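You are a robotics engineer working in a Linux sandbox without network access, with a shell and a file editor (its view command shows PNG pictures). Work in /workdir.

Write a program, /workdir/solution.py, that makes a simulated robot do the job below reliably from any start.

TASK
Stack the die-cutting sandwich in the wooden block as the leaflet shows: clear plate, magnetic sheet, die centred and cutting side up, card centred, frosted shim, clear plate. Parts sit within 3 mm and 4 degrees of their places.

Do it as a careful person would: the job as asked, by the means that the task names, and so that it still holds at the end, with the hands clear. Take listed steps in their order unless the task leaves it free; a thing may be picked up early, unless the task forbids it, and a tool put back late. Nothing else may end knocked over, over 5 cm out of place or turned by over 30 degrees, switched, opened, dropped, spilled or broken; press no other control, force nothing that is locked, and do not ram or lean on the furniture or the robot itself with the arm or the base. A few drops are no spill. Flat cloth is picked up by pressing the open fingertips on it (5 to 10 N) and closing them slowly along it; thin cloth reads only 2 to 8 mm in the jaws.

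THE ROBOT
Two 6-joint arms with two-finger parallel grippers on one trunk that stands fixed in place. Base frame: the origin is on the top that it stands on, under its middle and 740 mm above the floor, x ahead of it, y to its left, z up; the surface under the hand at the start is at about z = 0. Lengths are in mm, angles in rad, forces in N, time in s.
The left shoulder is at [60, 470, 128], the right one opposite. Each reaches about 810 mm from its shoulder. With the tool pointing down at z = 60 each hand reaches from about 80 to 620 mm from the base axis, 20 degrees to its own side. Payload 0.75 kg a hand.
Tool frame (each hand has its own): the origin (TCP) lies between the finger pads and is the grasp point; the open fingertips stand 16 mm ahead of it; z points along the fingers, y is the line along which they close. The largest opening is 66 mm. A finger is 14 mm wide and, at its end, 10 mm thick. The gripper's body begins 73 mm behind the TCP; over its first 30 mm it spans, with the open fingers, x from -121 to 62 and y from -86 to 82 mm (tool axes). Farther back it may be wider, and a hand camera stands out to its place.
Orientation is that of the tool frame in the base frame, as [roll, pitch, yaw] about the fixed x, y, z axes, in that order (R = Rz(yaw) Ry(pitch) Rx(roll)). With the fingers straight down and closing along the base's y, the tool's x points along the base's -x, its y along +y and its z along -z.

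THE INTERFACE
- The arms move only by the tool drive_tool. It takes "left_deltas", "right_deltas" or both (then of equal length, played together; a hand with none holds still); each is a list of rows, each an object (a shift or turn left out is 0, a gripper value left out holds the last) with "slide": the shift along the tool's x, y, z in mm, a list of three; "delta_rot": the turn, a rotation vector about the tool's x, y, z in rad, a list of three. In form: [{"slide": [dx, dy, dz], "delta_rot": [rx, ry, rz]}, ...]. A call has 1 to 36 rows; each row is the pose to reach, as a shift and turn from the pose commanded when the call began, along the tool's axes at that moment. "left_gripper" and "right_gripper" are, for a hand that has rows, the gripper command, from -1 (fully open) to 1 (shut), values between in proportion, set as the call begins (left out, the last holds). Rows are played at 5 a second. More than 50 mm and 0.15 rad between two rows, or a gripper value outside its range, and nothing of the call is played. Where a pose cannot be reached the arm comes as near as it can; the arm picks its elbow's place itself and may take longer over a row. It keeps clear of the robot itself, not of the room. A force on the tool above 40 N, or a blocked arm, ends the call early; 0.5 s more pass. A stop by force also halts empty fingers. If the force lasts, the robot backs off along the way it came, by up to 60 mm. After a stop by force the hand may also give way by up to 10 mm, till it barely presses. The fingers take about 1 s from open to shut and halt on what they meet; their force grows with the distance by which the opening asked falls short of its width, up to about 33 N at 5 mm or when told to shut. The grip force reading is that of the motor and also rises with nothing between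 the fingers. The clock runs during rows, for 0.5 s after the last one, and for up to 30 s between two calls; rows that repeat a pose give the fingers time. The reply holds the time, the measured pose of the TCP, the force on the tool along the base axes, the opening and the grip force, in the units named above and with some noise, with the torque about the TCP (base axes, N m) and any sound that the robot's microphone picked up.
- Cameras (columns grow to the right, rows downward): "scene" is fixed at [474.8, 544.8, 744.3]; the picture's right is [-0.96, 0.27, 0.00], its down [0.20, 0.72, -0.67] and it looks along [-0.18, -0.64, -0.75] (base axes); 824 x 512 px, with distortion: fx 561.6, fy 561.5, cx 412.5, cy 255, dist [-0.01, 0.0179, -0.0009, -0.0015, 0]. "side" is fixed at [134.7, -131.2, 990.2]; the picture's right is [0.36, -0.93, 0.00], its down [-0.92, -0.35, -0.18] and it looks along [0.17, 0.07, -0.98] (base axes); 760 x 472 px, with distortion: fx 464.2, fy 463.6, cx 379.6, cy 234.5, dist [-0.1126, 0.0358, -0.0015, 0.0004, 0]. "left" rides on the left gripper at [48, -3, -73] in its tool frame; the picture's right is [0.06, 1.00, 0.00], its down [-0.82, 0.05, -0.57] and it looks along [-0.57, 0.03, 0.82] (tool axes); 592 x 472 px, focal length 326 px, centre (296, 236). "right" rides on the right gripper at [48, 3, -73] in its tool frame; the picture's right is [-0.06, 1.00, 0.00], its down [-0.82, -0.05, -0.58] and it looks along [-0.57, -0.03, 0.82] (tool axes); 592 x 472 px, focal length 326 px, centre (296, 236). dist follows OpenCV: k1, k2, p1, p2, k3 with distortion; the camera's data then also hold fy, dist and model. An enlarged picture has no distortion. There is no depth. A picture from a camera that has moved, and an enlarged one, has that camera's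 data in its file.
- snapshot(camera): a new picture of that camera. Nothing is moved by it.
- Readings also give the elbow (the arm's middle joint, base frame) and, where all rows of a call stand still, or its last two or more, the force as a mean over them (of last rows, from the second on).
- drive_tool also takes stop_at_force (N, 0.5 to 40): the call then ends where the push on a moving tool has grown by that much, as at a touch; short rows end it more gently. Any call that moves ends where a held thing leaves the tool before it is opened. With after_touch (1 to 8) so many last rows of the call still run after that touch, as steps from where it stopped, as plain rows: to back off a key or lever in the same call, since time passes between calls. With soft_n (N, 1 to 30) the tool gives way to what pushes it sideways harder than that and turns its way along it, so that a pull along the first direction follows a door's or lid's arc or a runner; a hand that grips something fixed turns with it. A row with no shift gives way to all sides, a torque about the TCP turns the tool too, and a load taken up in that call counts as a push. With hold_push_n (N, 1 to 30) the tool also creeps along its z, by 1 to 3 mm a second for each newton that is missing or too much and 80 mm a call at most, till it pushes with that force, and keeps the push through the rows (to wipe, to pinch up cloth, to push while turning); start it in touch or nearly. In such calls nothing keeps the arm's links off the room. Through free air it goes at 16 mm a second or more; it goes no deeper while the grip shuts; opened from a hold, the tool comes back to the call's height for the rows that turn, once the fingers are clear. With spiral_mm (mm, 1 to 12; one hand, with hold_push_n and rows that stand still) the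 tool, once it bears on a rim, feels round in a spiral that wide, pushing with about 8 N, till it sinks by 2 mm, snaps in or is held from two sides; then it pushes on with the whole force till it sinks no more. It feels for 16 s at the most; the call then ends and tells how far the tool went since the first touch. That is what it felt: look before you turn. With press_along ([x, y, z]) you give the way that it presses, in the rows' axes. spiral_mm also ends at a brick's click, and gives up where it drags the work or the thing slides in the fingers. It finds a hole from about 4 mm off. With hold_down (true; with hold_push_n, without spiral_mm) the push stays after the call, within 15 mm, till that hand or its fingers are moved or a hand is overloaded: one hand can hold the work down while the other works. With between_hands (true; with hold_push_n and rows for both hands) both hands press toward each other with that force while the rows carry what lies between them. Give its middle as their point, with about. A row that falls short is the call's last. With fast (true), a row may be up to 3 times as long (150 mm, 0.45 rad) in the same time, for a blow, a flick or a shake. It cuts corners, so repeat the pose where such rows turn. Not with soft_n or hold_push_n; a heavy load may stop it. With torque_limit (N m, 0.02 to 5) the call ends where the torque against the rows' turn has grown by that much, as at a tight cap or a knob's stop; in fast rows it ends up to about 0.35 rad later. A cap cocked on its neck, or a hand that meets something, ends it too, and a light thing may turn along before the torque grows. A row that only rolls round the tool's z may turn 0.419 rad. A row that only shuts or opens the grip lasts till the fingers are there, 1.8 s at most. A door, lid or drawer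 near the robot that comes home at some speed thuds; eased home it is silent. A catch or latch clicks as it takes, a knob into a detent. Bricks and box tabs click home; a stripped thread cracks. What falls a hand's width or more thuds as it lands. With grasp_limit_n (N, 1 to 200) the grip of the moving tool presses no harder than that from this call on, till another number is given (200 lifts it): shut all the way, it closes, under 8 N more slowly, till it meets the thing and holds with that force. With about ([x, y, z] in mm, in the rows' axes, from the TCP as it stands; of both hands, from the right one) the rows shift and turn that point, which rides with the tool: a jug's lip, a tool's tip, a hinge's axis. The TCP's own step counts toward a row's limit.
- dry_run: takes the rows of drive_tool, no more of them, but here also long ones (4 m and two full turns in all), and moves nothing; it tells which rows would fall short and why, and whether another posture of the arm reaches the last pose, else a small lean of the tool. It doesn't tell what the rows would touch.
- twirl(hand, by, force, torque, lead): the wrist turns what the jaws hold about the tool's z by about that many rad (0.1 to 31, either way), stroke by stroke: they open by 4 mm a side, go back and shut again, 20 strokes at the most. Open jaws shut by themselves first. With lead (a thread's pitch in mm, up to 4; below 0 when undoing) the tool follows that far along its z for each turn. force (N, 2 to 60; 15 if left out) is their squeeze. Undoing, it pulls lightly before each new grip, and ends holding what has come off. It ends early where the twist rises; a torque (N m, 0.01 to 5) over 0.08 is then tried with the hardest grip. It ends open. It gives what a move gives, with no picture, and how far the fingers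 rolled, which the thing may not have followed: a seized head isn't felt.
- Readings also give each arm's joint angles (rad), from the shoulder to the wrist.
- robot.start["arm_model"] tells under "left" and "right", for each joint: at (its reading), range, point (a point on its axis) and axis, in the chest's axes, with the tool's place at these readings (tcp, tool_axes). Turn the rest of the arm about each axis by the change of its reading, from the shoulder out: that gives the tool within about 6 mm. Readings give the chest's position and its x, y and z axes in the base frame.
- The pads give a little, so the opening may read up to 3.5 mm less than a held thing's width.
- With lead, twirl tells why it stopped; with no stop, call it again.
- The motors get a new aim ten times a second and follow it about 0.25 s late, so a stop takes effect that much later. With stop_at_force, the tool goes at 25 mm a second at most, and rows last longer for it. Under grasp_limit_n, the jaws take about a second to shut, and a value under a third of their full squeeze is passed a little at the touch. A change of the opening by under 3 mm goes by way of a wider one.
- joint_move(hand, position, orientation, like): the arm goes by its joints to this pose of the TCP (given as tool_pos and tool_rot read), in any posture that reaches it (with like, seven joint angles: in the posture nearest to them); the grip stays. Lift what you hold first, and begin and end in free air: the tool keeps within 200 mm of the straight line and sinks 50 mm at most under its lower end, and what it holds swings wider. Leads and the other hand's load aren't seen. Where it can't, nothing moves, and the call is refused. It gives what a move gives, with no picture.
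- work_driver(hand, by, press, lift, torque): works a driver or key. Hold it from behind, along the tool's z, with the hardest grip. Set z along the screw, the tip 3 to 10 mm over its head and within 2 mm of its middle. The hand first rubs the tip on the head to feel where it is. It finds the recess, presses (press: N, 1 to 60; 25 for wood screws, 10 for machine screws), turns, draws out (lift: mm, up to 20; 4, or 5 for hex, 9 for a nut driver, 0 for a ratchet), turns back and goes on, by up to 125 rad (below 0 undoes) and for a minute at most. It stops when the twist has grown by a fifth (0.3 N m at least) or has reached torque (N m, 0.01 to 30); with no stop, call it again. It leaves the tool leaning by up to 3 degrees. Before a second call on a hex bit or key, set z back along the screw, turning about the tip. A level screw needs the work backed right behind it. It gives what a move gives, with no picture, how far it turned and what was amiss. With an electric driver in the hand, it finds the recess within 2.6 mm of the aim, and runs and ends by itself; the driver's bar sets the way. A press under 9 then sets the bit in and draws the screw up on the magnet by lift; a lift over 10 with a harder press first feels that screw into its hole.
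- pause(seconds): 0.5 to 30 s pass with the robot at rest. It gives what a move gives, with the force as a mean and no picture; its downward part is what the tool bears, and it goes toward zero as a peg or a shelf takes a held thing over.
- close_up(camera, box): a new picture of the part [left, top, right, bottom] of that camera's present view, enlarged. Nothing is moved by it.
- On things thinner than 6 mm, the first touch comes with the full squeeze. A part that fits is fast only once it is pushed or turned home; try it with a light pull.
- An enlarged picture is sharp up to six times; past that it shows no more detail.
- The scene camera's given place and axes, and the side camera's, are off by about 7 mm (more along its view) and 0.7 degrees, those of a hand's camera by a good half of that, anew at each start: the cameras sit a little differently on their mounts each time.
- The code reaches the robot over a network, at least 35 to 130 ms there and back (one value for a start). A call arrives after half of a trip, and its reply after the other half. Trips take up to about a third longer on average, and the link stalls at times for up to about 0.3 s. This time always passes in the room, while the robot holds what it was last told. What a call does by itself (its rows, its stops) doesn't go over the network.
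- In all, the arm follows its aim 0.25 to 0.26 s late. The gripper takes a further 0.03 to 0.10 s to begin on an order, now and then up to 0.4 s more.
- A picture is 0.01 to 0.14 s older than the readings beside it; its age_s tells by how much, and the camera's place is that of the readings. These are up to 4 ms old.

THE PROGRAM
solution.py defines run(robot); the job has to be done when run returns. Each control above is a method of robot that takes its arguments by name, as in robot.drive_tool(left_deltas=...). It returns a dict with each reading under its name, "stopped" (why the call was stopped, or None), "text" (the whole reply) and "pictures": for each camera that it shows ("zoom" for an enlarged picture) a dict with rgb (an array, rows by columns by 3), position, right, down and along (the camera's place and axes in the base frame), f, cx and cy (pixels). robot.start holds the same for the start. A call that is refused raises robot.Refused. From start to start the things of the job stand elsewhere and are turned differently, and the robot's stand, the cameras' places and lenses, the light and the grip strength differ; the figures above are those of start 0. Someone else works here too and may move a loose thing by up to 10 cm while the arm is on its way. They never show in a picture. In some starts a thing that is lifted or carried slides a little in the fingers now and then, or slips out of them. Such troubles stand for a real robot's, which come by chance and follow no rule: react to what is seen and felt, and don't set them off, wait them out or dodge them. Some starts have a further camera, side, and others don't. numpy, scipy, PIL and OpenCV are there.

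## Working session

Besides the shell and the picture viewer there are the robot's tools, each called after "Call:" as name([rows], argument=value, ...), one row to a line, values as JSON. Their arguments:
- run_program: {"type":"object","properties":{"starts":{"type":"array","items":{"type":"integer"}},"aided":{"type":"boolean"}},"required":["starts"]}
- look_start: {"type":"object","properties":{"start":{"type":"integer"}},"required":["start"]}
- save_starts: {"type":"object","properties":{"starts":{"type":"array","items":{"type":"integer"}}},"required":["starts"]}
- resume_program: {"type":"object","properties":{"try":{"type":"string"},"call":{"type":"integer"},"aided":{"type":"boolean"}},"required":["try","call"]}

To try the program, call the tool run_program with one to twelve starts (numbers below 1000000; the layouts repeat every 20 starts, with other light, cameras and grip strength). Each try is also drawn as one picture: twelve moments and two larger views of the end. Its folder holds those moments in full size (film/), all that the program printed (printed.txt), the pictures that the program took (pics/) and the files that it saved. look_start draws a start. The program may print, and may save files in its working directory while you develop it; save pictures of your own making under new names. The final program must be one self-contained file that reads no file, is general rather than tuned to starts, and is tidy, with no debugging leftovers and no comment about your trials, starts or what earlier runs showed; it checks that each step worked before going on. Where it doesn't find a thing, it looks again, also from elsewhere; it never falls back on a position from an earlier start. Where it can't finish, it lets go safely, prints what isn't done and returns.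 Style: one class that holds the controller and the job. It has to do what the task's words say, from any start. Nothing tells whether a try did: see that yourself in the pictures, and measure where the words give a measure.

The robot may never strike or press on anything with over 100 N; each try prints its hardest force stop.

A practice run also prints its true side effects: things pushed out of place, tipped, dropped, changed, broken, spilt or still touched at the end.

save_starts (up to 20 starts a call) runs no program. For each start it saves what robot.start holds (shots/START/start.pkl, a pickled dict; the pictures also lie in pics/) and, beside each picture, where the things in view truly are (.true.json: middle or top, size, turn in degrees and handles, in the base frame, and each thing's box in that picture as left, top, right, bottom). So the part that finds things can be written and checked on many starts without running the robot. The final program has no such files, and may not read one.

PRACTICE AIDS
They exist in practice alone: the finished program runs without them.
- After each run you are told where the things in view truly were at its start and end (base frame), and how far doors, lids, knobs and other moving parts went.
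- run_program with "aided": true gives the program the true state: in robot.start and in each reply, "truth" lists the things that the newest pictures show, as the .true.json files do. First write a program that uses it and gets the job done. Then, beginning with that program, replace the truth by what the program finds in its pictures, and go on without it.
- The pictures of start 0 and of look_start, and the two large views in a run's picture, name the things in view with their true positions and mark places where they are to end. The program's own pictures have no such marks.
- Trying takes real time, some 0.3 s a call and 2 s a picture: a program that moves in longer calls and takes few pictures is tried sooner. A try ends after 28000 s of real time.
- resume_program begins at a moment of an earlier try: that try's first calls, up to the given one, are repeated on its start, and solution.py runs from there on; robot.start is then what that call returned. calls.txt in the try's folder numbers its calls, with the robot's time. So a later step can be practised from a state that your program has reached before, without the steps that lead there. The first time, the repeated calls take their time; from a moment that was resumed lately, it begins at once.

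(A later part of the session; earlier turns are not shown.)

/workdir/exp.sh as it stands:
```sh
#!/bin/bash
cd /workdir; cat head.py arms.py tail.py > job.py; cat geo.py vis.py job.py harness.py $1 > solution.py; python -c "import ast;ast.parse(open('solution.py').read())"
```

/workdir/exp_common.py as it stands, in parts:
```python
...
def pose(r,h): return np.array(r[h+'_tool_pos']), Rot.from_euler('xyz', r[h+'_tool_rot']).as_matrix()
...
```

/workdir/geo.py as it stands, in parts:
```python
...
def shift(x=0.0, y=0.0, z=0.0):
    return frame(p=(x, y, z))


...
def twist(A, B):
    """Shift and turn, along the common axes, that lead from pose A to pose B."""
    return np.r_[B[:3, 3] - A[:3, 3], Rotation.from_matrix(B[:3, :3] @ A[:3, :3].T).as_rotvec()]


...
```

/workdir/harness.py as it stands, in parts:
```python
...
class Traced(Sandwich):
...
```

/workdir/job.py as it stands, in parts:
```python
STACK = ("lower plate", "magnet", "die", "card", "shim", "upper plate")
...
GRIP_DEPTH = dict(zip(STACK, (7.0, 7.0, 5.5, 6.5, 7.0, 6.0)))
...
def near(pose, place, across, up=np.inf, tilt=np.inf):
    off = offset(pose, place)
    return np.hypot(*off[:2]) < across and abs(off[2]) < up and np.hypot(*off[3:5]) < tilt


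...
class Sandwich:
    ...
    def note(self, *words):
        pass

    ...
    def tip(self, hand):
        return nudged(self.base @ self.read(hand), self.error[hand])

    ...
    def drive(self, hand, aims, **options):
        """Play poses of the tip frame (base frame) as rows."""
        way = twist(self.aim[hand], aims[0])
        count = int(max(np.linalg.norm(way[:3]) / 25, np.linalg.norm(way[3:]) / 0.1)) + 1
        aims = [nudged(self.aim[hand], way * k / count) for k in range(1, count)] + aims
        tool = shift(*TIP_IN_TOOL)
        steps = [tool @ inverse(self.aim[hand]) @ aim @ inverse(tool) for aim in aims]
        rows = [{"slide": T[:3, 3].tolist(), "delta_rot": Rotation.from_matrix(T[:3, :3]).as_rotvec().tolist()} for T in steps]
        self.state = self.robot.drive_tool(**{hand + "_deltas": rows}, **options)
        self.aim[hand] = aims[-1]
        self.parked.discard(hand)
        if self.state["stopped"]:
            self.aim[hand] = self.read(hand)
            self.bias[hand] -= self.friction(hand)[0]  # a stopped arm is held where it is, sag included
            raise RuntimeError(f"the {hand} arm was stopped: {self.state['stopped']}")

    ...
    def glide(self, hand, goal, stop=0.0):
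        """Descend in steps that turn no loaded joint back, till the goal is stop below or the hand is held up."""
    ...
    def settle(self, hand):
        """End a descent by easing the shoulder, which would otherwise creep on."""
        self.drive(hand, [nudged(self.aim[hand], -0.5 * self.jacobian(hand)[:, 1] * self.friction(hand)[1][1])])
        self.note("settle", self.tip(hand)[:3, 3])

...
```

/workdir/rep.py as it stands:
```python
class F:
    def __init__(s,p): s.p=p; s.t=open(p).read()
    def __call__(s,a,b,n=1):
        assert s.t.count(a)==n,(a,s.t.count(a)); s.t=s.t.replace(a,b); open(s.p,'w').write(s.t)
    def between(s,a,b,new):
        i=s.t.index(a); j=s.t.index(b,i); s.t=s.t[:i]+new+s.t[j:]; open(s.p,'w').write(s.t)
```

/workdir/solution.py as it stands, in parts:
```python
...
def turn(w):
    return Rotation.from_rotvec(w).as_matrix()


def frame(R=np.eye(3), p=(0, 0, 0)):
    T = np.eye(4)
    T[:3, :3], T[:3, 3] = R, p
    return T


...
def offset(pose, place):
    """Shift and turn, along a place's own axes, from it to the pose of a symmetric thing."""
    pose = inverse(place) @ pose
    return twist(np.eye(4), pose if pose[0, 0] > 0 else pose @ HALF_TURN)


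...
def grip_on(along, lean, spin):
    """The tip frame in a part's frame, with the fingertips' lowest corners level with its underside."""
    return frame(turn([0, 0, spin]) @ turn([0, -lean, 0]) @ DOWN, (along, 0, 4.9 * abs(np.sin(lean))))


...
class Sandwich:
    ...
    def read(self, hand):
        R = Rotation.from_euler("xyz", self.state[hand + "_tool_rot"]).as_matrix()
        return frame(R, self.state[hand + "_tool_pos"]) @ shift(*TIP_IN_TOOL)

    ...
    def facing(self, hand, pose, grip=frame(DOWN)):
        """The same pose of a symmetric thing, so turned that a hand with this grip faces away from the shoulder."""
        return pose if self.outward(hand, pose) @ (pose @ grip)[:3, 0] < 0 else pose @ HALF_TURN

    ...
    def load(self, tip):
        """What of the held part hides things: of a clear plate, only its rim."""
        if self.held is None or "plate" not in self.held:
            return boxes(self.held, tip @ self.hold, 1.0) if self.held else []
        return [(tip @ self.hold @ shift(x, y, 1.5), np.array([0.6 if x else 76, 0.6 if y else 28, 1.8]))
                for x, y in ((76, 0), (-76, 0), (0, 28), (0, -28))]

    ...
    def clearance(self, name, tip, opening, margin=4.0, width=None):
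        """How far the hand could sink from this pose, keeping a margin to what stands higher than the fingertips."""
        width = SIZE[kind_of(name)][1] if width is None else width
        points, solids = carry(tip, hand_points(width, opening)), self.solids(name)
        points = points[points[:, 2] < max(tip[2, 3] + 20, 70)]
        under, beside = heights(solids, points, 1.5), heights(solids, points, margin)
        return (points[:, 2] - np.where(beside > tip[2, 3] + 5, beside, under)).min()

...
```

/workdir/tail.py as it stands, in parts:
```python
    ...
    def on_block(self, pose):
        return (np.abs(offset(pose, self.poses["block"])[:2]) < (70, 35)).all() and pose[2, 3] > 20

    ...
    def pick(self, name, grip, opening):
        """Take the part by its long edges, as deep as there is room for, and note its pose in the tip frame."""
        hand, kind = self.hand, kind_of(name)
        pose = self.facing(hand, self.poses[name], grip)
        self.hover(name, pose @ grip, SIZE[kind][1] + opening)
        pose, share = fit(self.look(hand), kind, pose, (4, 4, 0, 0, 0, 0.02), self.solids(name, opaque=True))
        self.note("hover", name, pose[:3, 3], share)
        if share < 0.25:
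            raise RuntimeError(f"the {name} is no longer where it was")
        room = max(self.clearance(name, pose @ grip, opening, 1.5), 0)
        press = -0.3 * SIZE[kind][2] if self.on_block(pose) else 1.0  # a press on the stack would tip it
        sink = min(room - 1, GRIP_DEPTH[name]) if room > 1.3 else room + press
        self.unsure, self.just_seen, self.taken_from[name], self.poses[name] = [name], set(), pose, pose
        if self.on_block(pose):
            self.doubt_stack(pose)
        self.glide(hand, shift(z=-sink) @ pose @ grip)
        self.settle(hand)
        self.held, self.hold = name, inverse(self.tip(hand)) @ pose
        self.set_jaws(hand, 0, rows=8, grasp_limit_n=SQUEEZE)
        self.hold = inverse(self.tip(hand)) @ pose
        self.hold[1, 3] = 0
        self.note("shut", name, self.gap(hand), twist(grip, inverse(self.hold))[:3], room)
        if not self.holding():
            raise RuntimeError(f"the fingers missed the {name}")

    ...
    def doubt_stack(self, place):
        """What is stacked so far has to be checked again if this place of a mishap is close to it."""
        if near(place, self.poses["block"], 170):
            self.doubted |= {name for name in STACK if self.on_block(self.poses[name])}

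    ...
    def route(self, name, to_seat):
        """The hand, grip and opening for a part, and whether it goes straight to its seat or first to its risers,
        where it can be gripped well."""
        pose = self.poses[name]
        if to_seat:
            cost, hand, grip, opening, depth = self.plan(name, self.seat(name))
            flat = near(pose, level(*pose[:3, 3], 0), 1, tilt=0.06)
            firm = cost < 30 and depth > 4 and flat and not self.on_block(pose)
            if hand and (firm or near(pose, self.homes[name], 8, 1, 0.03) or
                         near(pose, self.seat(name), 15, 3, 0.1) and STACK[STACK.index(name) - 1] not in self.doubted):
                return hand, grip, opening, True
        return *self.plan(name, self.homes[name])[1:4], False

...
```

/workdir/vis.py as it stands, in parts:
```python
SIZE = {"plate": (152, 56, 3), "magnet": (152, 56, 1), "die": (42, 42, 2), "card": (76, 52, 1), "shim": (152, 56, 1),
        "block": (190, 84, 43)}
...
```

```bash
cd /workdir; python - <<'EOF'
from rep import F
r=F('tail.py')
r('''        press = -0.3 * SIZE[kind][2] if self.on_block(pose) else 1.0  # a press on the stack would tip it
        sink = min(room - 1, GRIP_DEPTH[name]) if room > 1.3 else room + press
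        self.unsure, self.just_seen, self.taken_from[name], self.poses[name] = [name], set(), pose, pose
        if self.on_block(pose):
            self.doubt_stack(pose)
        self.glide(hand, shift(z=-sink) @ pose @ grip)
        self.settle(hand)
''','''        stacked = self.on_block(pose)
        press, spare = (-0.3 * SIZE[kind][2], 1.7) if stacked else (1.0, 1.0)  # a press on the stack would tip it
        sink = min(room - spare, GRIP_DEPTH[name]) if room > 1.3 else room + press
        self.unsure, self.just_seen, self.taken_from[name], self.poses[name] = [name], set(), pose, pose
        if stacked:
            self.doubt_stack(pose)
        self.glide(hand, shift(z=-sink) @ pose @ grip)
        self.settle(hand)
        self.note("depth", name, twist(self.tip(hand), pose @ grip)[2], room)
        if stacked and room > 1.3 and twist(self.tip(hand), pose @ grip)[2] > room - 0.5:
            raise RuntimeError(f"the fingers would catch what lies under the {name}")
''')
r('''            if hand and (firm or near(pose, self.homes[name], 8, 1, 0.03) or
                         near(pose, self.seat(name), 15, 3, 0.1) and STACK[STACK.index(name) - 1] not in self.doubted):
''','''            beside_seat = near(pose, self.seat(name), 15, 3, 0.1) and STACK[STACK.index(name) - 1] not in self.doubted
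            if hand and (firm or near(pose, self.homes[name], 8, 1, 0.03) or beside_seat and name != "card"):
''')
r('''        where it can be gripped well."""''','''        where it can be gripped well. A card that is set again goes there too, so that the die under it can be seen."""''')
EOF
cat > miscard.py <<'EOF'


_seat, _place = Traced.seat, Traced.place
MISS = {'left': 3, 'by': None, 'rng': None}


def seat(self, name):
    return _seat(self, name) @ shift(*MISS['by']) if MISS['by'] is not None and name == 'card' else _seat(self, name)


def place(self):
    if MISS['rng'] is None:
        MISS['rng'] = np.random.default_rng(int(abs(self.robot.start['left_tool_pos'][0]) * 10))
    if self.held == 'card' and MISS['left']:
        MISS['left'] -= 1
        a = MISS['rng'].uniform(0, 6.28)
        MISS['by'] = (3.6 * np.cos(a), 3.2 * np.sin(a))
        self.placings['card'] = 0
        print('TROUBLE injected offset', np.round(MISS['by'], 1))
    try:
        _place(self)
    finally:
        MISS['by'] = None


def undone(self):
    return [n for n in Sandwich.undone(self) if n in STACK[:4]]


Traced.seat, Traced.place, Traced.undone = seat, place, undone
EOF
./exp.sh miscard.py
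```

```text
(no output)
```

Call:
run_program(starts=[719,720,721,724,728,731], aided=true)

```text
start 719: the program ran to its end; ended at 629 s after 421 calls; force stops 0; side effects: none; picture: runs/061_start719/film.png
truly, at the start (base frame, mm): lay-up block middle [225.0, 38.0, 31.0], turned 76.0 degrees; narrow cutting plate middle [274.0, 256.0, 19.0], turned -90.0 degrees; narrow magnetic sheet middle [405.0, -164.0, 18.0], turned -90.0 degrees; snowflake die middle [425.0, 106.0, 18.0], turned -90.0 degrees; card panel middle [425.0, 1.0, 18.0], turned -90.0 degrees; narrow frosted shim middle [404.0, 256.0, 18.0], turned -90.0 degrees; narrow cutting plate middle [275.0, -164.0, 19.0], turned -90.0 degrees; green project board middle [350.0, 46.0, 9.0], turned -90.0 degrees; sandwich leaflet middle [632.0, 66.0, 133.0], turned -92.0 degrees
truly, at the end (base frame, mm): lay-up block middle [223.0, 34.0, 31.0], turned 77.0 degrees; narrow cutting plate middle [274.0, 256.0, 19.0], turned -90.0 degrees; narrow magnetic sheet middle [223.0, 34.0, 39.0], turned -103.0 degrees; snowflake die middle [221.0, 34.0, 40.0], turned -102.0 degrees; card panel middle [225.0, 36.0, 42.0], turned -103.0 degrees; narrow frosted shim middle [404.0, 256.0, 18.0], turned -90.0 degrees; narrow cutting plate middle [223.0, 35.0, 37.0], turned -103.0 degrees
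TROUBLE injected offset [-3.2  1.4]
TROUBLE injected offset [0.1 3.2]
TROUBLE injected offset [-1.5 -2.9]
not done: []

start 720: the program ran to its end; ended at 579 s after 247 calls; force stops 0; side effects: none; picture: runs/061_start720/film.png
truly, at the start (base frame, mm): lay-up block middle [299.0, -50.0, 31.0], turned -13.0 degrees; narrow cutting plate middle [288.0, 178.0, 19.0], turned -89.0 degrees; narrow magnetic sheet middle [424.0, -240.0, 18.0], turned -89.0 degrees; snowflake die middle [440.0, 30.0, 18.0], turned -89.0 degrees; card panel middle [441.0, -75.0, 18.0], turned -89.0 degrees; narrow frosted shim middle [418.0, 180.0, 18.0], turned -89.0 degrees; narrow cutting plate middle [294.0, -242.0, 19.0], turned -89.0 degrees; green project board middle [366.0, -31.0, 9.0], turned -89.0 degrees; sandwich leaflet middle [638.0, -42.0, 133.0], turned -89.0 degrees
truly, at the end (base frame, mm): lay-up block middle [295.0, -60.0, 31.0], turned -10.0 degrees; narrow cutting plate middle [288.0, 178.0, 19.0], turned -89.0 degrees; narrow magnetic sheet middle [295.0, -63.0, 46.0], turned 167.0 degrees; snowflake die middle [300.0, -62.0, 48.0], turned 167.0 degrees; card panel middle [440.0, -77.0, 18.0], turned -89.0 degrees; narrow frosted shim middle [418.0, 180.0, 18.0], turned -89.0 degrees; narrow cutting plate middle [295.0, -61.0, 37.0], turned 169.0 degrees
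ut of the fingers' reach
TROUBLE the die is out of the fingers' reach
TROUBLE the die is out of the fingers' reach
not done: ['magnet', 'die', 'card']

start 721: the program ran to its end; ended at 551 s after 356 calls; force stops 0; side effects: none; picture: runs/061_start721/film.png
truly, at the start (base frame, mm): lay-up block middle [166.0, 103.0, 31.0], turned -26.0 degrees; narrow cutting plate middle [185.0, 295.0, 19.0], turned -95.0 degrees; narrow magnetic sheet middle [278.0, -135.0, 18.0], turned -95.0 degrees; snowflake die middle [322.0, 132.0, 18.0], turned -95.0 degrees; card panel middle [312.0, 28.0, 18.0], turned -95.0 degrees; narrow frosted shim middle [315.0, 283.0, 18.0], turned -95.0 degrees; narrow cutting plate middle [149.0, -124.0, 19.0], turned -95.0 degrees; green project board middle [242.0, 79.0, 9.0], turned -95.0 degrees; sandwich leaflet middle [539.0, 180.0, 133.0], turned -91.0 degrees
truly, at the end (base frame, mm): lay-up block middle [166.0, 104.0, 31.0], turned -26.0 degrees; narrow cutting plate middle [185.0, 295.0, 19.0], turned -95.0 degrees; narrow magnetic sheet middle [167.0, 104.0, 39.0], turned -26.0 degrees; snowflake die middle [165.0, 104.0, 40.0], turned 154.0 degrees; card panel middle [165.0, 102.0, 42.0], turned -26.0 degrees; narrow frosted shim middle [315.0, 283.0, 18.0], turned -95.0 degrees; narrow cutting plate middle [167.0, 103.0, 37.0], turned -27.0 degrees
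TROUBLE injected offset [-3.2 -1.5]
TROUBLE injected offset [ 0.7 -3.1]
TROUBLE injected offset [-0.1 -3.2]
not done: []

start 724: the program ran to its end; ended at 623 s after 397 calls; force stops 0; side effects: none; picture: runs/061_start724/film.png
truly, at the start (base frame, mm): lay-up block middle [262.0, 98.0, 29.0], turned -20.0 degrees; narrow cutting plate middle [286.0, 271.0, 19.0], turned -92.0 degrees; narrow magnetic sheet middle [404.0, -153.0, 18.0], turned -92.0 degrees; snowflake die middle [432.0, 117.0, 18.0], turned -92.0 degrees; card panel middle [429.0, 12.0, 18.0], turned -92.0 degrees; narrow frosted shim middle [416.0, 267.0, 18.0], turned -92.0 degrees; narrow cutting plate middle [274.0, -149.0, 19.0], turned -92.0 degrees; green project board middle [355.0, 59.0, 9.0], turned -92.0 degrees; sandwich leaflet middle [641.0, 72.0, 133.0], turned -92.0 degrees
truly, at the end (base frame, mm): lay-up block middle [260.0, 99.0, 29.0], turned -20.0 degrees; narrow cutting plate middle [286.0, 271.0, 19.0], turned -92.0 degrees; narrow magnetic sheet middle [260.0, 98.0, 38.0], turned -20.0 degrees; snowflake die middle [258.0, 98.0, 39.0], turned 161.0 degrees; card panel middle [258.0, 99.0, 41.0], turned -20.0 degrees; narrow frosted shim middle [416.0, 267.0, 18.0], turned -92.0 degrees; narrow cutting plate middle [259.0, 98.0, 35.0], turned -20.0 degrees
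 2.9 -1.9]
TROUBLE the fingers would catch what lies under the card
TROUBLE injected offset [-1.2  3. ]
TROUBLE injected offset [1.4 2.9]
not done: []

start 728: the program ran to its end; ended at 898 s after 515 calls; force stops 0; side effects: none; picture: runs/061_start728/film.png
truly, at the start (base frame, mm): lay-up block middle [200.0, 84.0, 31.0], turned 58.0 degrees; narrow cutting plate middle [195.0, 280.0, 19.0], turned -90.0 degrees; narrow magnetic sheet middle [325.0, -140.0, 18.0], turned -90.0 degrees; snowflake die middle [345.0, 130.0, 18.0], turned -90.0 degrees; card panel middle [345.0, 25.0, 18.0], turned -90.0 degrees; narrow frosted shim middle [325.0, 280.0, 18.0], turned -90.0 degrees; narrow cutting plate middle [195.0, -140.0, 19.0], turned -90.0 degrees; green project board middle [270.0, 70.0, 9.0], turned -90.0 degrees; sandwich leaflet middle [542.0, 142.0, 133.0], turned -88.0 degrees
truly, at the end (base frame, mm): lay-up block middle [201.0, 83.0, 31.0], turned 57.0 degrees; narrow cutting plate middle [195.0, 280.0, 19.0], turned -90.0 degrees; narrow magnetic sheet middle [200.0, 83.0, 39.0], turned -123.0 degrees; snowflake die middle [200.0, 83.0, 40.0], turned -123.0 degrees; card panel middle [202.0, 83.0, 42.0], turned -122.0 degrees; narrow frosted shim middle [325.0, 280.0, 18.0], turned -90.0 degrees; narrow cutting plate middle [200.0, 83.0, 37.0], turned -123.0 degrees
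TROUBLE injected offset [-3.6 -0.1]
TROUBLE injected offset [ 3.  -1.8]
TROUBLE injected offset [2.6 2.2]
not done: []

start 731: the program ran to its end; ended at 541 s after 360 calls; force stops 0; side effects: none; picture: runs/061_start731/film.png
truly, at the start (base frame, mm): lay-up block middle [221.0, 73.0, 31.0], turned -92.0 degrees; narrow cutting plate middle [197.0, 284.0, 19.0], turned -92.0 degrees; narrow magnetic sheet middle [315.0, -140.0, 18.0], turned -92.0 degrees; snowflake die middle [343.0, 129.0, 18.0], turned -92.0 degrees; card panel middle [340.0, 24.0, 18.0], turned -92.0 degrees; narrow frosted shim middle [327.0, 280.0, 18.0], turned -92.0 degrees; narrow cutting plate middle [185.0, -136.0, 19.0], turned -92.0 degrees; green project board middle [266.0, 72.0, 9.0], turned -92.0 degrees; sandwich leaflet middle [541.0, 61.0, 133.0], turned -90.0 degrees
truly, at the end (base frame, mm): lay-up block middle [223.0, 72.0, 31.0], turned -91.0 degrees; narrow cutting plate middle [197.0, 284.0, 19.0], turned -92.0 degrees; narrow magnetic sheet middle [222.0, 72.0, 39.0], turned -91.0 degrees; snowflake die middle [222.0, 73.0, 40.0], turned -92.0 degrees; card panel middle [223.0, 73.0, 42.0], turned -90.0 degrees; narrow frosted shim middle [327.0, 280.0, 18.0], turned -92.0 degrees; narrow cutting plate middle [224.0, 72.0, 37.0], turned -91.0 degrees
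.5 -2.3]
TROUBLE injected offset [ 3.6 -0.2]
TROUBLE injected offset [-3.3  1.3]
TROUBLE the fingers would catch what lies under the card
not done: []
```

```bash
cd /workdir; for r in runs/061*; do echo == $r; sed -n '/plan card/,$p' $r/trace.txt | grep -h "TROUBLE\|OFFSET\| depth \|DRAG\|>>.* die \|>>.* block \|shut\|FOUND" | sed 's/  */ /g; s/\[ /[/g; s/drive_tool//; s/TROUBLE //' | cut -c1-70 | sed 's/OFFSET \([a-z]*\) \[\([^ ]* [^ ]*\).*\] /\1 \2 /; s/shut \([a-z]*\) \([^ ]*\).*/shut \2/' | tr '\n' '|'; echo; done
```

```text
== runs/061_start719
272 magnet 0.12 -0.43 True|292 depth card 8.39 8.0|295 shut 51.0|injected offset [-3.2 1.4]|317 card -3.97 0.99 False|330 depth card 1.23 2.0|333 shut 51.4|356 die 0.43 0.57 True|358 magnet 0.1 -0.45 True|373 depth card 7.69 8.0|376 shut 51.1|injected offset [0.1 3.2]|401 card -0.39 3. False|416 depth card 1.31 2.0| >> 274  block (223.0, 35.0, 31.0, 77.0, 0)| >> 274  die (0.9 -3.9) z [39.0, 41.0] yaw 1 tilt 0|419 shut 50.6|444 die -1.02 3.64 False|446 magnet -0.71 0.84 True|460 depth die -0.43 0.0| >> 304  die (1.6 -2.7) z [39.0, 41.0] yaw 2 tilt 0|462 shut 39.4| >> 311  die (-1.2 0.7) z [46.0, 49.0] yaw 1 tilt 0| >> 312  die (-1.2 0.7) z [44.0, 47.0] yaw 1 tilt 0| >> 314  die (-2.2 0.5) z [42.0, 44.0] yaw 1 tilt 0| >> 315  die (-2.2 0.5) z [40.0, 43.0] yaw 1 tilt 0| >> 316  die (-1.2 0.7) z [40.0, 42.0] yaw 1 tilt 1| >> 319  block (223.0, 34.0, 31.0, 77.0, 0)| >> 319  die (-0.4 1.9) z [39.0, 41.0] yaw 1 tilt 0|486 die 1.25 -1.68 True|488 magnet 0.7 0.27 True|507 depth card 7.44 8.0|510 shut 51.6|injected offset [-1.5 -2.9]|532 card -2.2 -1.09 False|546 depth card 0.69 2.0|548 shut 51.2|572 die 1.28 -1.68 True|574 magnet 0.76 0.23 True|592 depth card 7.88 8.0|595 shut 50.9|622 card -1.82 1.43 True|
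== runs/061_start720
 >> 144  block (299.0, -50.0, 30.0, -13.0, 0)|270 depth card 1.8 6.97| >> 150  block (299.0, -50.0, 31.0, -13.0, 0)|272 shut 51.2|injected offset [-0.1 -3.2]|298 card -0.22 -3.82 False|312 depth card 1.46 2.0| >> 180  block (295.0, -60.0, 31.0, -10.0, 0)| >> 180  die (3.9 0.7) z [39.0, 42.0] yaw 0 tilt 0|315 shut 51.5| >> 181  die (5.3 -1.1) z [44.0, 52.0] yaw -3 tilt 6|341 die 12.46 -2.32 False|362 magnet 0.5 -2.92 False|362 FOUND magnet #39-40 [-71, -31, 37] -14 6 TRUE ([-72, -31, 37], -14|the die is out of the fingers' reach|380 die 13.06 -1.39 False|the die is out of the fingers' reach|389 die 13.05 -1.4 False|the die is out of the fingers' reach|398 die 13.02 -1.46 False|the die is out of the fingers' reach|407 die 12.99 -1.49 False|the die is out of the fingers' reach|415 die 13.02 -1.55 False|the die is out of the fingers' reach|424 die 13.05 -1.58 False|the die is out of the fingers' reach|433 die 13.07 -1.61 False|the die is out of the fingers' reach|441 die 12.96 -1.62 False|the die is out of the fingers' reach|450 die 13.13 -1.6 False|the die is out of the fingers' reach|458 die 13.14 -1.61 False|the die is out of the fingers' reach|466 die 13.12 -1.62 False|the die is out of the fingers' reach|474 die 13.11 -1.59 False|the die is out of the fingers' reach|483 die 13.11 -1.57 False|the die is out of the fingers' reach|491 die 13.1 -1.6 False|the die is out of the fingers' reach|500 die 13.15 -1.63 False|the die is out of the fingers' reach|509 die 13.07 -1.6 False|the die is out of the fingers' reach|517 die 13.13 -1.59 False|the die is out of the fingers' reach|526 die 13.14 -1.52 False|the die is out of the fingers' reach|534 die 13.11 -1.58 False|the die is out of the fingers' reach|543 die 13.04 -1.61 False|the die is out of the fingers'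 reach|551 die 13.09 -1.61 False|the die is out of the fingers' reach|560 die 13.04 -1.62 False|the die is out of the fingers' reach|568 die 12.98 -1.6 False|the die is out of the fingers' reach|
== runs/061_start721
276 depth card 6.75 8.0|279 shut 51.2|injected offset [-3.2 -1.5]|312 card -3.1 -1.33 False|325 depth card 0.71 2.0| >> 200  die (3.1 -1.8) z [39.0, 41.0] yaw 0 tilt 0|327 shut 50.9|351 die 3.21 -1.53 False|353 magnet 0.79 0.64 True|367 depth die -0.7 0.0| >> 228  die (4.0 -1.4) z [39.0, 41.0] yaw 0 tilt 0|369 shut 39.5| >> 229  block (166.0, 104.0, 31.0, -26.0, 0)| >> 236  die (-0.5 -1.3) z [46.0, 49.0] yaw 0 tilt 0| >> 237  die (-0.5 -1.3) z [45.0, 47.0] yaw 0 tilt 0| >> 239  die (-0.5 -1.3) z [43.0, 45.0] yaw 0 tilt 0| >> 240  die (-0.9 -0.4) z [40.0, 43.0] yaw 0 tilt 0| >> 241  die (-0.9 -0.4) z [39.0, 42.0] yaw 0 tilt 0| >> 242  die (0.4 -0.9) z [39.0, 41.0] yaw 0 tilt 0| >> 243  die (-0.9 -0.4) z [39.0, 41.0] yaw 0 tilt 0|396 die 0.83 0.04 True|398 magnet -1.03 -0.27 True|416 depth card 7.75 8.0|418 shut 50.7|injected offset [0.7 -3.1]|444 card -0.27 -2.74 False|457 depth card 0.45 2.0|459 shut 50.7|484 die -0.91 -0.03 True|486 magnet 0.98 0.27 True|506 depth card 6.37 8.0|508 shut 51.0|injected offset [-0.1 -3.2]|545 card -0.66 -1.94 True|
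== runs/061_start724
265 depth card 7.39 8.0|268 shut 51.1|injected offset [2.9 -1.9]|293 card 2.19 -0.8 False|306 depth card 1.48 1.71|the fingers would catch what lies under the card|309 card 2.18 -0.82 False|313 magnet -1.23 0.12 True|325 depth card 0.44 1.71| >> 187  block (260.0, 99.0, 29.0, -20.0, 1)| >> 187  die (6.4 -3.0) z [38.0, 41.0] yaw 1 tilt 1|328 shut 51.1|353 die 6.31 -2.81 False|355 magnet 0.19 -0.35 True|367 depth die -0.67 0| >> 217  die (5.7 -1.1) z [38.0, 40.0] yaw 2 tilt 1|370 shut 39.9| >> 224  die (0.0 0.0) z [45.0, 47.0] yaw 1 tilt 1| >> 225  die (0.0 0.0) z [44.0, 46.0] yaw 1 tilt 1| >> 227  die (0.3 -0.9) z [42.0, 45.0] yaw 1 tilt 1| >> 228  die (0.3 -0.9) z [40.0, 43.0] yaw 1 tilt 1| >> 229  die (0.3 -0.9) z [39.0, 41.0] yaw 1 tilt 1| >> 230  die (-0.9 -0.3) z [39.0, 41.0] yaw 1 tilt 0| >> 231  die (-0.6 -1.3) z [39.0, 41.0] yaw 1 tilt 0| >> 232  die (-1.5 -1.6) z [38.0, 41.0] yaw 1 tilt 1|392 die 0.83 0.58 True|394 magnet -0.35 0.35 True|410 depth card 6.64 8.0|413 shut 50.9|injected offset [-1.2 3. ]|437 card -2.19 3.13 False|450 depth card 0.14 2.0|452 shut 50.9|477 die -0.8 -0.57 True|479 magnet 0.34 -0.31 True|493 depth card 8.24 8.0|496 shut 51.3|injected offset [1.4 2.9]|521 card -0.16 2.77 False|534 depth card 0.6 0.0|537 shut 51.2|567 die -0.84 -0.55 True|569 magnet 0.24 -0.34 True|587 depth card 7.69 8.0|589 shut 50.9|618 card -1.09 -0.28 True|
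== runs/061_start728
407 magnet 0.86 -0.2 True|428 depth card 6.76 8.0|431 shut 50.9|injected offset [-3.6 -0.1]|472 card -3.73 0.25 False|485 depth card 0.47 2.0| >> 238  block (201.0, 83.0, 31.0, 57.0, 0)| >> 238  die (2.8 3.0) z [39.0, 41.0] yaw 2 tilt 0|488 shut 50.9|510 die -2.25 -2.68 False|512 magnet 0.59 -0.75 True|527 depth die -0.65 0.0| >> 267  die (3.9 1.3) z [39.0, 42.0] yaw 2 tilt 0|530 shut 39.4| >> 273  die (0.0 0.0) z [46.0, 48.0] yaw 0 tilt 0| >> 274  die (-0.8 -0.5) z [45.0, 48.0] yaw 0 tilt 0| >> 275  die (-0.8 -0.5) z [44.0, 46.0] yaw 0 tilt 0| >> 277  die (0.0 0.0) z [42.0, 44.0] yaw 0 tilt 0| >> 278  die (-0.8 -0.5) z [40.0, 43.0] yaw 0 tilt 0| >> 279  die (0.0 0.0) z [39.0, 41.0] yaw 0 tilt 0| >> 280  die (0.8 0.5) z [39.0, 41.0] yaw 0 tilt 0| >> 286  die (-0.8 -0.5) z [45.0, 48.0] yaw 0 tilt 0| >> 288  die (0.5 -0.8) z [43.0, 46.0] yaw 1 tilt 1| >> 290  die (-0.3 -1.4) z [42.0, 44.0] yaw 1 tilt 0| >> 291  die (-0.8 -0.5) z [41.0, 43.0] yaw 1 tilt 1| >> 292  die (0.0 0.0) z [39.0, 42.0] yaw 1 tilt 1| >> 293  die (0.0 0.0) z [39.0, 41.0] yaw 1 tilt 0| >> 294  die (0.8 0.5) z [39.0, 41.0] yaw 1 tilt 0| >> 295  die (0.0 0.0) z [39.0, 41.0] yaw 1 tilt 0|568 die -0.2 0.05 True|571 magnet 0.72 -0.68 True|586 depth card 7.07 8.0|589 shut 51.2|injected offset [3. -1.8]|643 card 3.8 -1.27 False|643 FOUND card #73-74 [-72, 11, 32] 56 0 TRUE ([-73, 11, 33], 57, 0)|666 depth card 1.08 2.0| >> 355  die (-0.5 4.4) z [39.0, 41.0] yaw 1 tilt 0|668 shut 50.6|691 die 0.82 -4.2 False|693 magnet 0.29 0.42 True|708 depth die -0.58 0| >> 383  die (-2.4 5.6) z [39.0, 41.0] yaw 1 tilt 0|710 shut 39.6| >> 389  die (0.0 0.0) z [46.0, 49.0] yaw 0 tilt 0| >> 390  die (0.0 0.0) z [45.0, 47.0] yaw 0 tilt 0| >> 392  die (0.8 0.5) z [42.0, 44.0] yaw 0 tilt 0| >> 393  die (0.8 0.5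) z [40.0, 42.0] yaw 0 tilt 0| >> 394  die (0.0 0.0) z [39.0, 41.0] yaw 0 tilt 0| >> 398  die (-0.5 0.8) z [39.0, 41.0] yaw 0 tilt 0|733 die 0.51 -0.15 True|736 magnet 0.95 -0.19 True|751 depth card 6.23 8.0|754 shut 50.8|injected offset [2.6 2.2]|778 card 2.98 2.62 False|792 depth card 1.3 2.07|795 shut 51.1|820 die 0.79 -0.17 True|822 magnet 0.96 -0.24 True|835 depth card 7.38 8.0|838 shut 51.3|890 card -0.16 0.94 True|
== runs/061_start731
218 depth card 7.65 8.0|220 shut 51.1|injected offset [2.5 -2.3]|253 card 1.73 -2.45 False|268 depth card 0.77 2.0| >> 164  block (223.0, 72.0, 31.0, -91.0, 0)| >> 164  die (0.0 -2.0) z [39.0, 41.0] yaw 0 tilt 0|270 shut 51.0|293 die 0.78 -2.04 True|295 magnet 0.5 -0.43 True|309 depth card 6.93 8.0|312 shut 50.9|injected offset [3.6 -0.2]|337 card 3.71 -0.14 False|352 depth card 0.22 2.0| >> 225  die (-1.0 -1.0) z [39.0, 41.0] yaw -1 tilt 0|354 shut 50.8|376 die -0.12 -0.6 True|378 magnet 0.57 -0.52 True|390 depth card 6.54 8.0|393 shut 51.1|injected offset [-3.3 1.3]|430 card -3.07 2.11 False|444 depth card 2.39 2.0|the fingers would catch what lies under the card|447 card -3.12 2.09 False|452 magnet 0.55 -0.55 True|466 depth card 0.85 2.0|469 shut 51.2|492 die -0.18 -0.55 True|494 magnet 0.57 -0.51 True|506 depth card 7.49 8.0|509 shut 51.0|535 card -1.11 0.17 True|
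```

```bash
cd /workdir; sed -n '/^341 recognise/,/^390/p' runs/061_start720/trace.txt | grep -v "align\|glide" | sed 's/  */ /g' | cut -c1-170 | head -24; cat > t54.py <<'EOF'
import pickle,numpy as np
exec(open('solution.py').read())
S=pickle.load(open('runs/061_start720/states.pkl','rb')); k=max(S)-3; k=max(x for x in S if x<=k)
x=Sandwich.__new__(Sandwich); x.__dict__.update(S[k])
for n in STACK[:3]: print(n, offset(x.poses[n],x.seat(n))*(1,1,1,57.3,57.3,57.3))
rooms=[]
for spin in np.radians(np.arange(15,180,30)):
    grip=grip_on(0,0,spin); pose=x.facing('left',x.poses['die'],grip)
    roll = np.arctan2((pose @ grip)[2, 1], -(pose @ grip)[2, 2])
    g2 = grip @ frame(turn([roll, 0, 0])) @ shift(z=21 * abs(np.sin(roll)))
    print(round(np.degrees(spin)),round(np.degrees(roll),1),x.clearance('die',pose@g2,12,4),x.clearance('die',pose@grip,12,4),x.clearance('die',pose@g2,7,2.3))
EOF
python t54.py
```

```text
341 recognise die [-59.35 -33.14 30. ] [ 0. 0. -12.44] 0.64
341 OFFSET die [12.46 -2.32 0. 0. 0. -1.38] False
347 look #39 c197 locate view True [-2.51 -2.82 -1.91] [-2.5 -1.22 2.18] tip [-131.21 -17.82 96.02] gap 65.7
347 recognise magnet [-73.87 -30.78 36.25] [ -0.82 -5.7 -13.3 ] 0.23
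347 options ([-71, -31, 36, 7], 0.63) ([-75, -32, 47, 5], -0.06) ([-58, -34, 33, 5], 0.29) ([-17, -44, 42, 10], 0.38)
347 seek magnet 1 [-70.69 -31.29 36.03] [ -6.64 -3.32 -13.84] 0.63
362 look #40 c199 seek view True [-1.43 -3.09 -1.17] [-2.45 -0.9 2.37] tip [-119.77 -86.75 99.45] gap 65.7
362 options ([-71, -31, 36, 6], 0.75) ([-71, -31, 36, 8], 0.4) ([-71, -31, 36, 6], 0.74) ([-71, -31, 36, 8], 0.42) ([-58, -35, 37, 6], -0.01) ([-60, -34, 37, 6], 0.23) ([
362 seek magnet 2 [-71.06 -31.3 36.18] [ -5.15 -3.4 -13.76] 0.75
362 OFFSET magnet [ 0.5 -2.92 7.18 -4.79 -3.87 -2.71] False
362 FOUND magnet #39-40 [-71, -31, 37] -14 6 TRUE ([-72, -31, 37], -14, 6)
TROUBLE the die is out of the fingers' reach
380 look #41 c201 locate view True [-2.21 -2.73 -1.68] [-2.43 -1.18 2.2 ] tip [-131.25 -22.75 101.53] gap 65.7
380 recognise die [-58.55 -32.29 29. ] [ 0. 0. -12.19] 0.64
380 OFFSET die [13.06 -1.39 -1. 0. 0. -1.12] False
TROUBLE the die is out of the fingers' reach
389 look #42 c203 locate view True [-2.41 -2.92 -1.84] [-2.4 -1.18 2.1 ] tip [-131.53 -22.17 102.07] gap 65.7
389 recognise die [-58.57 -32.24 29. ] [ 0. 0. -12.41] 0.64
389 OFFSET die [13.05 -1.4 -1. 0. 0. -1.37] False
TROUBLE the die is out of the fingers' reach
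398 look #43 c205 locate view True [-2.6 -2.83 -1.84] [-2.46 -1.17 2.1 ] tip [-131.3 -21.37 102.96] gap 65.7
398 recognise die [-58.6 -32.34 29. ] [ 0. 0. -12.34] 0.64
398 OFFSET die [13.02 -1.46 -1. 0. 0. -1.29] False
TROUBLE the die is out of the fingers' reach
lower plate [ 0.95 -0.19 -0.    0.    0.   -0.04]
magnet [ 0.5  -2.92  7.18 -4.79 -3.87 -2.71]
die [13.04 -1.62 -1.    0.    0.   -1.08]
15 0.0 -11.970095817595784 -11.970095817595784 -11.723101442317365
45 0.0 -12.059737504672185 -12.059737504672185 -11.791627021650989
75 0.0 -11.728343018100048 -11.728343018100048 -11.510956414743909
105 0.0 -10.63972574013681 -10.63972574013681 -10.531311581260361
135 0.0 -9.770111478122573 -9.770111478122573 -9.740503706200279
165 0.0 -11.17451633767081 -11.17451633767081 -11.014820013526055
```

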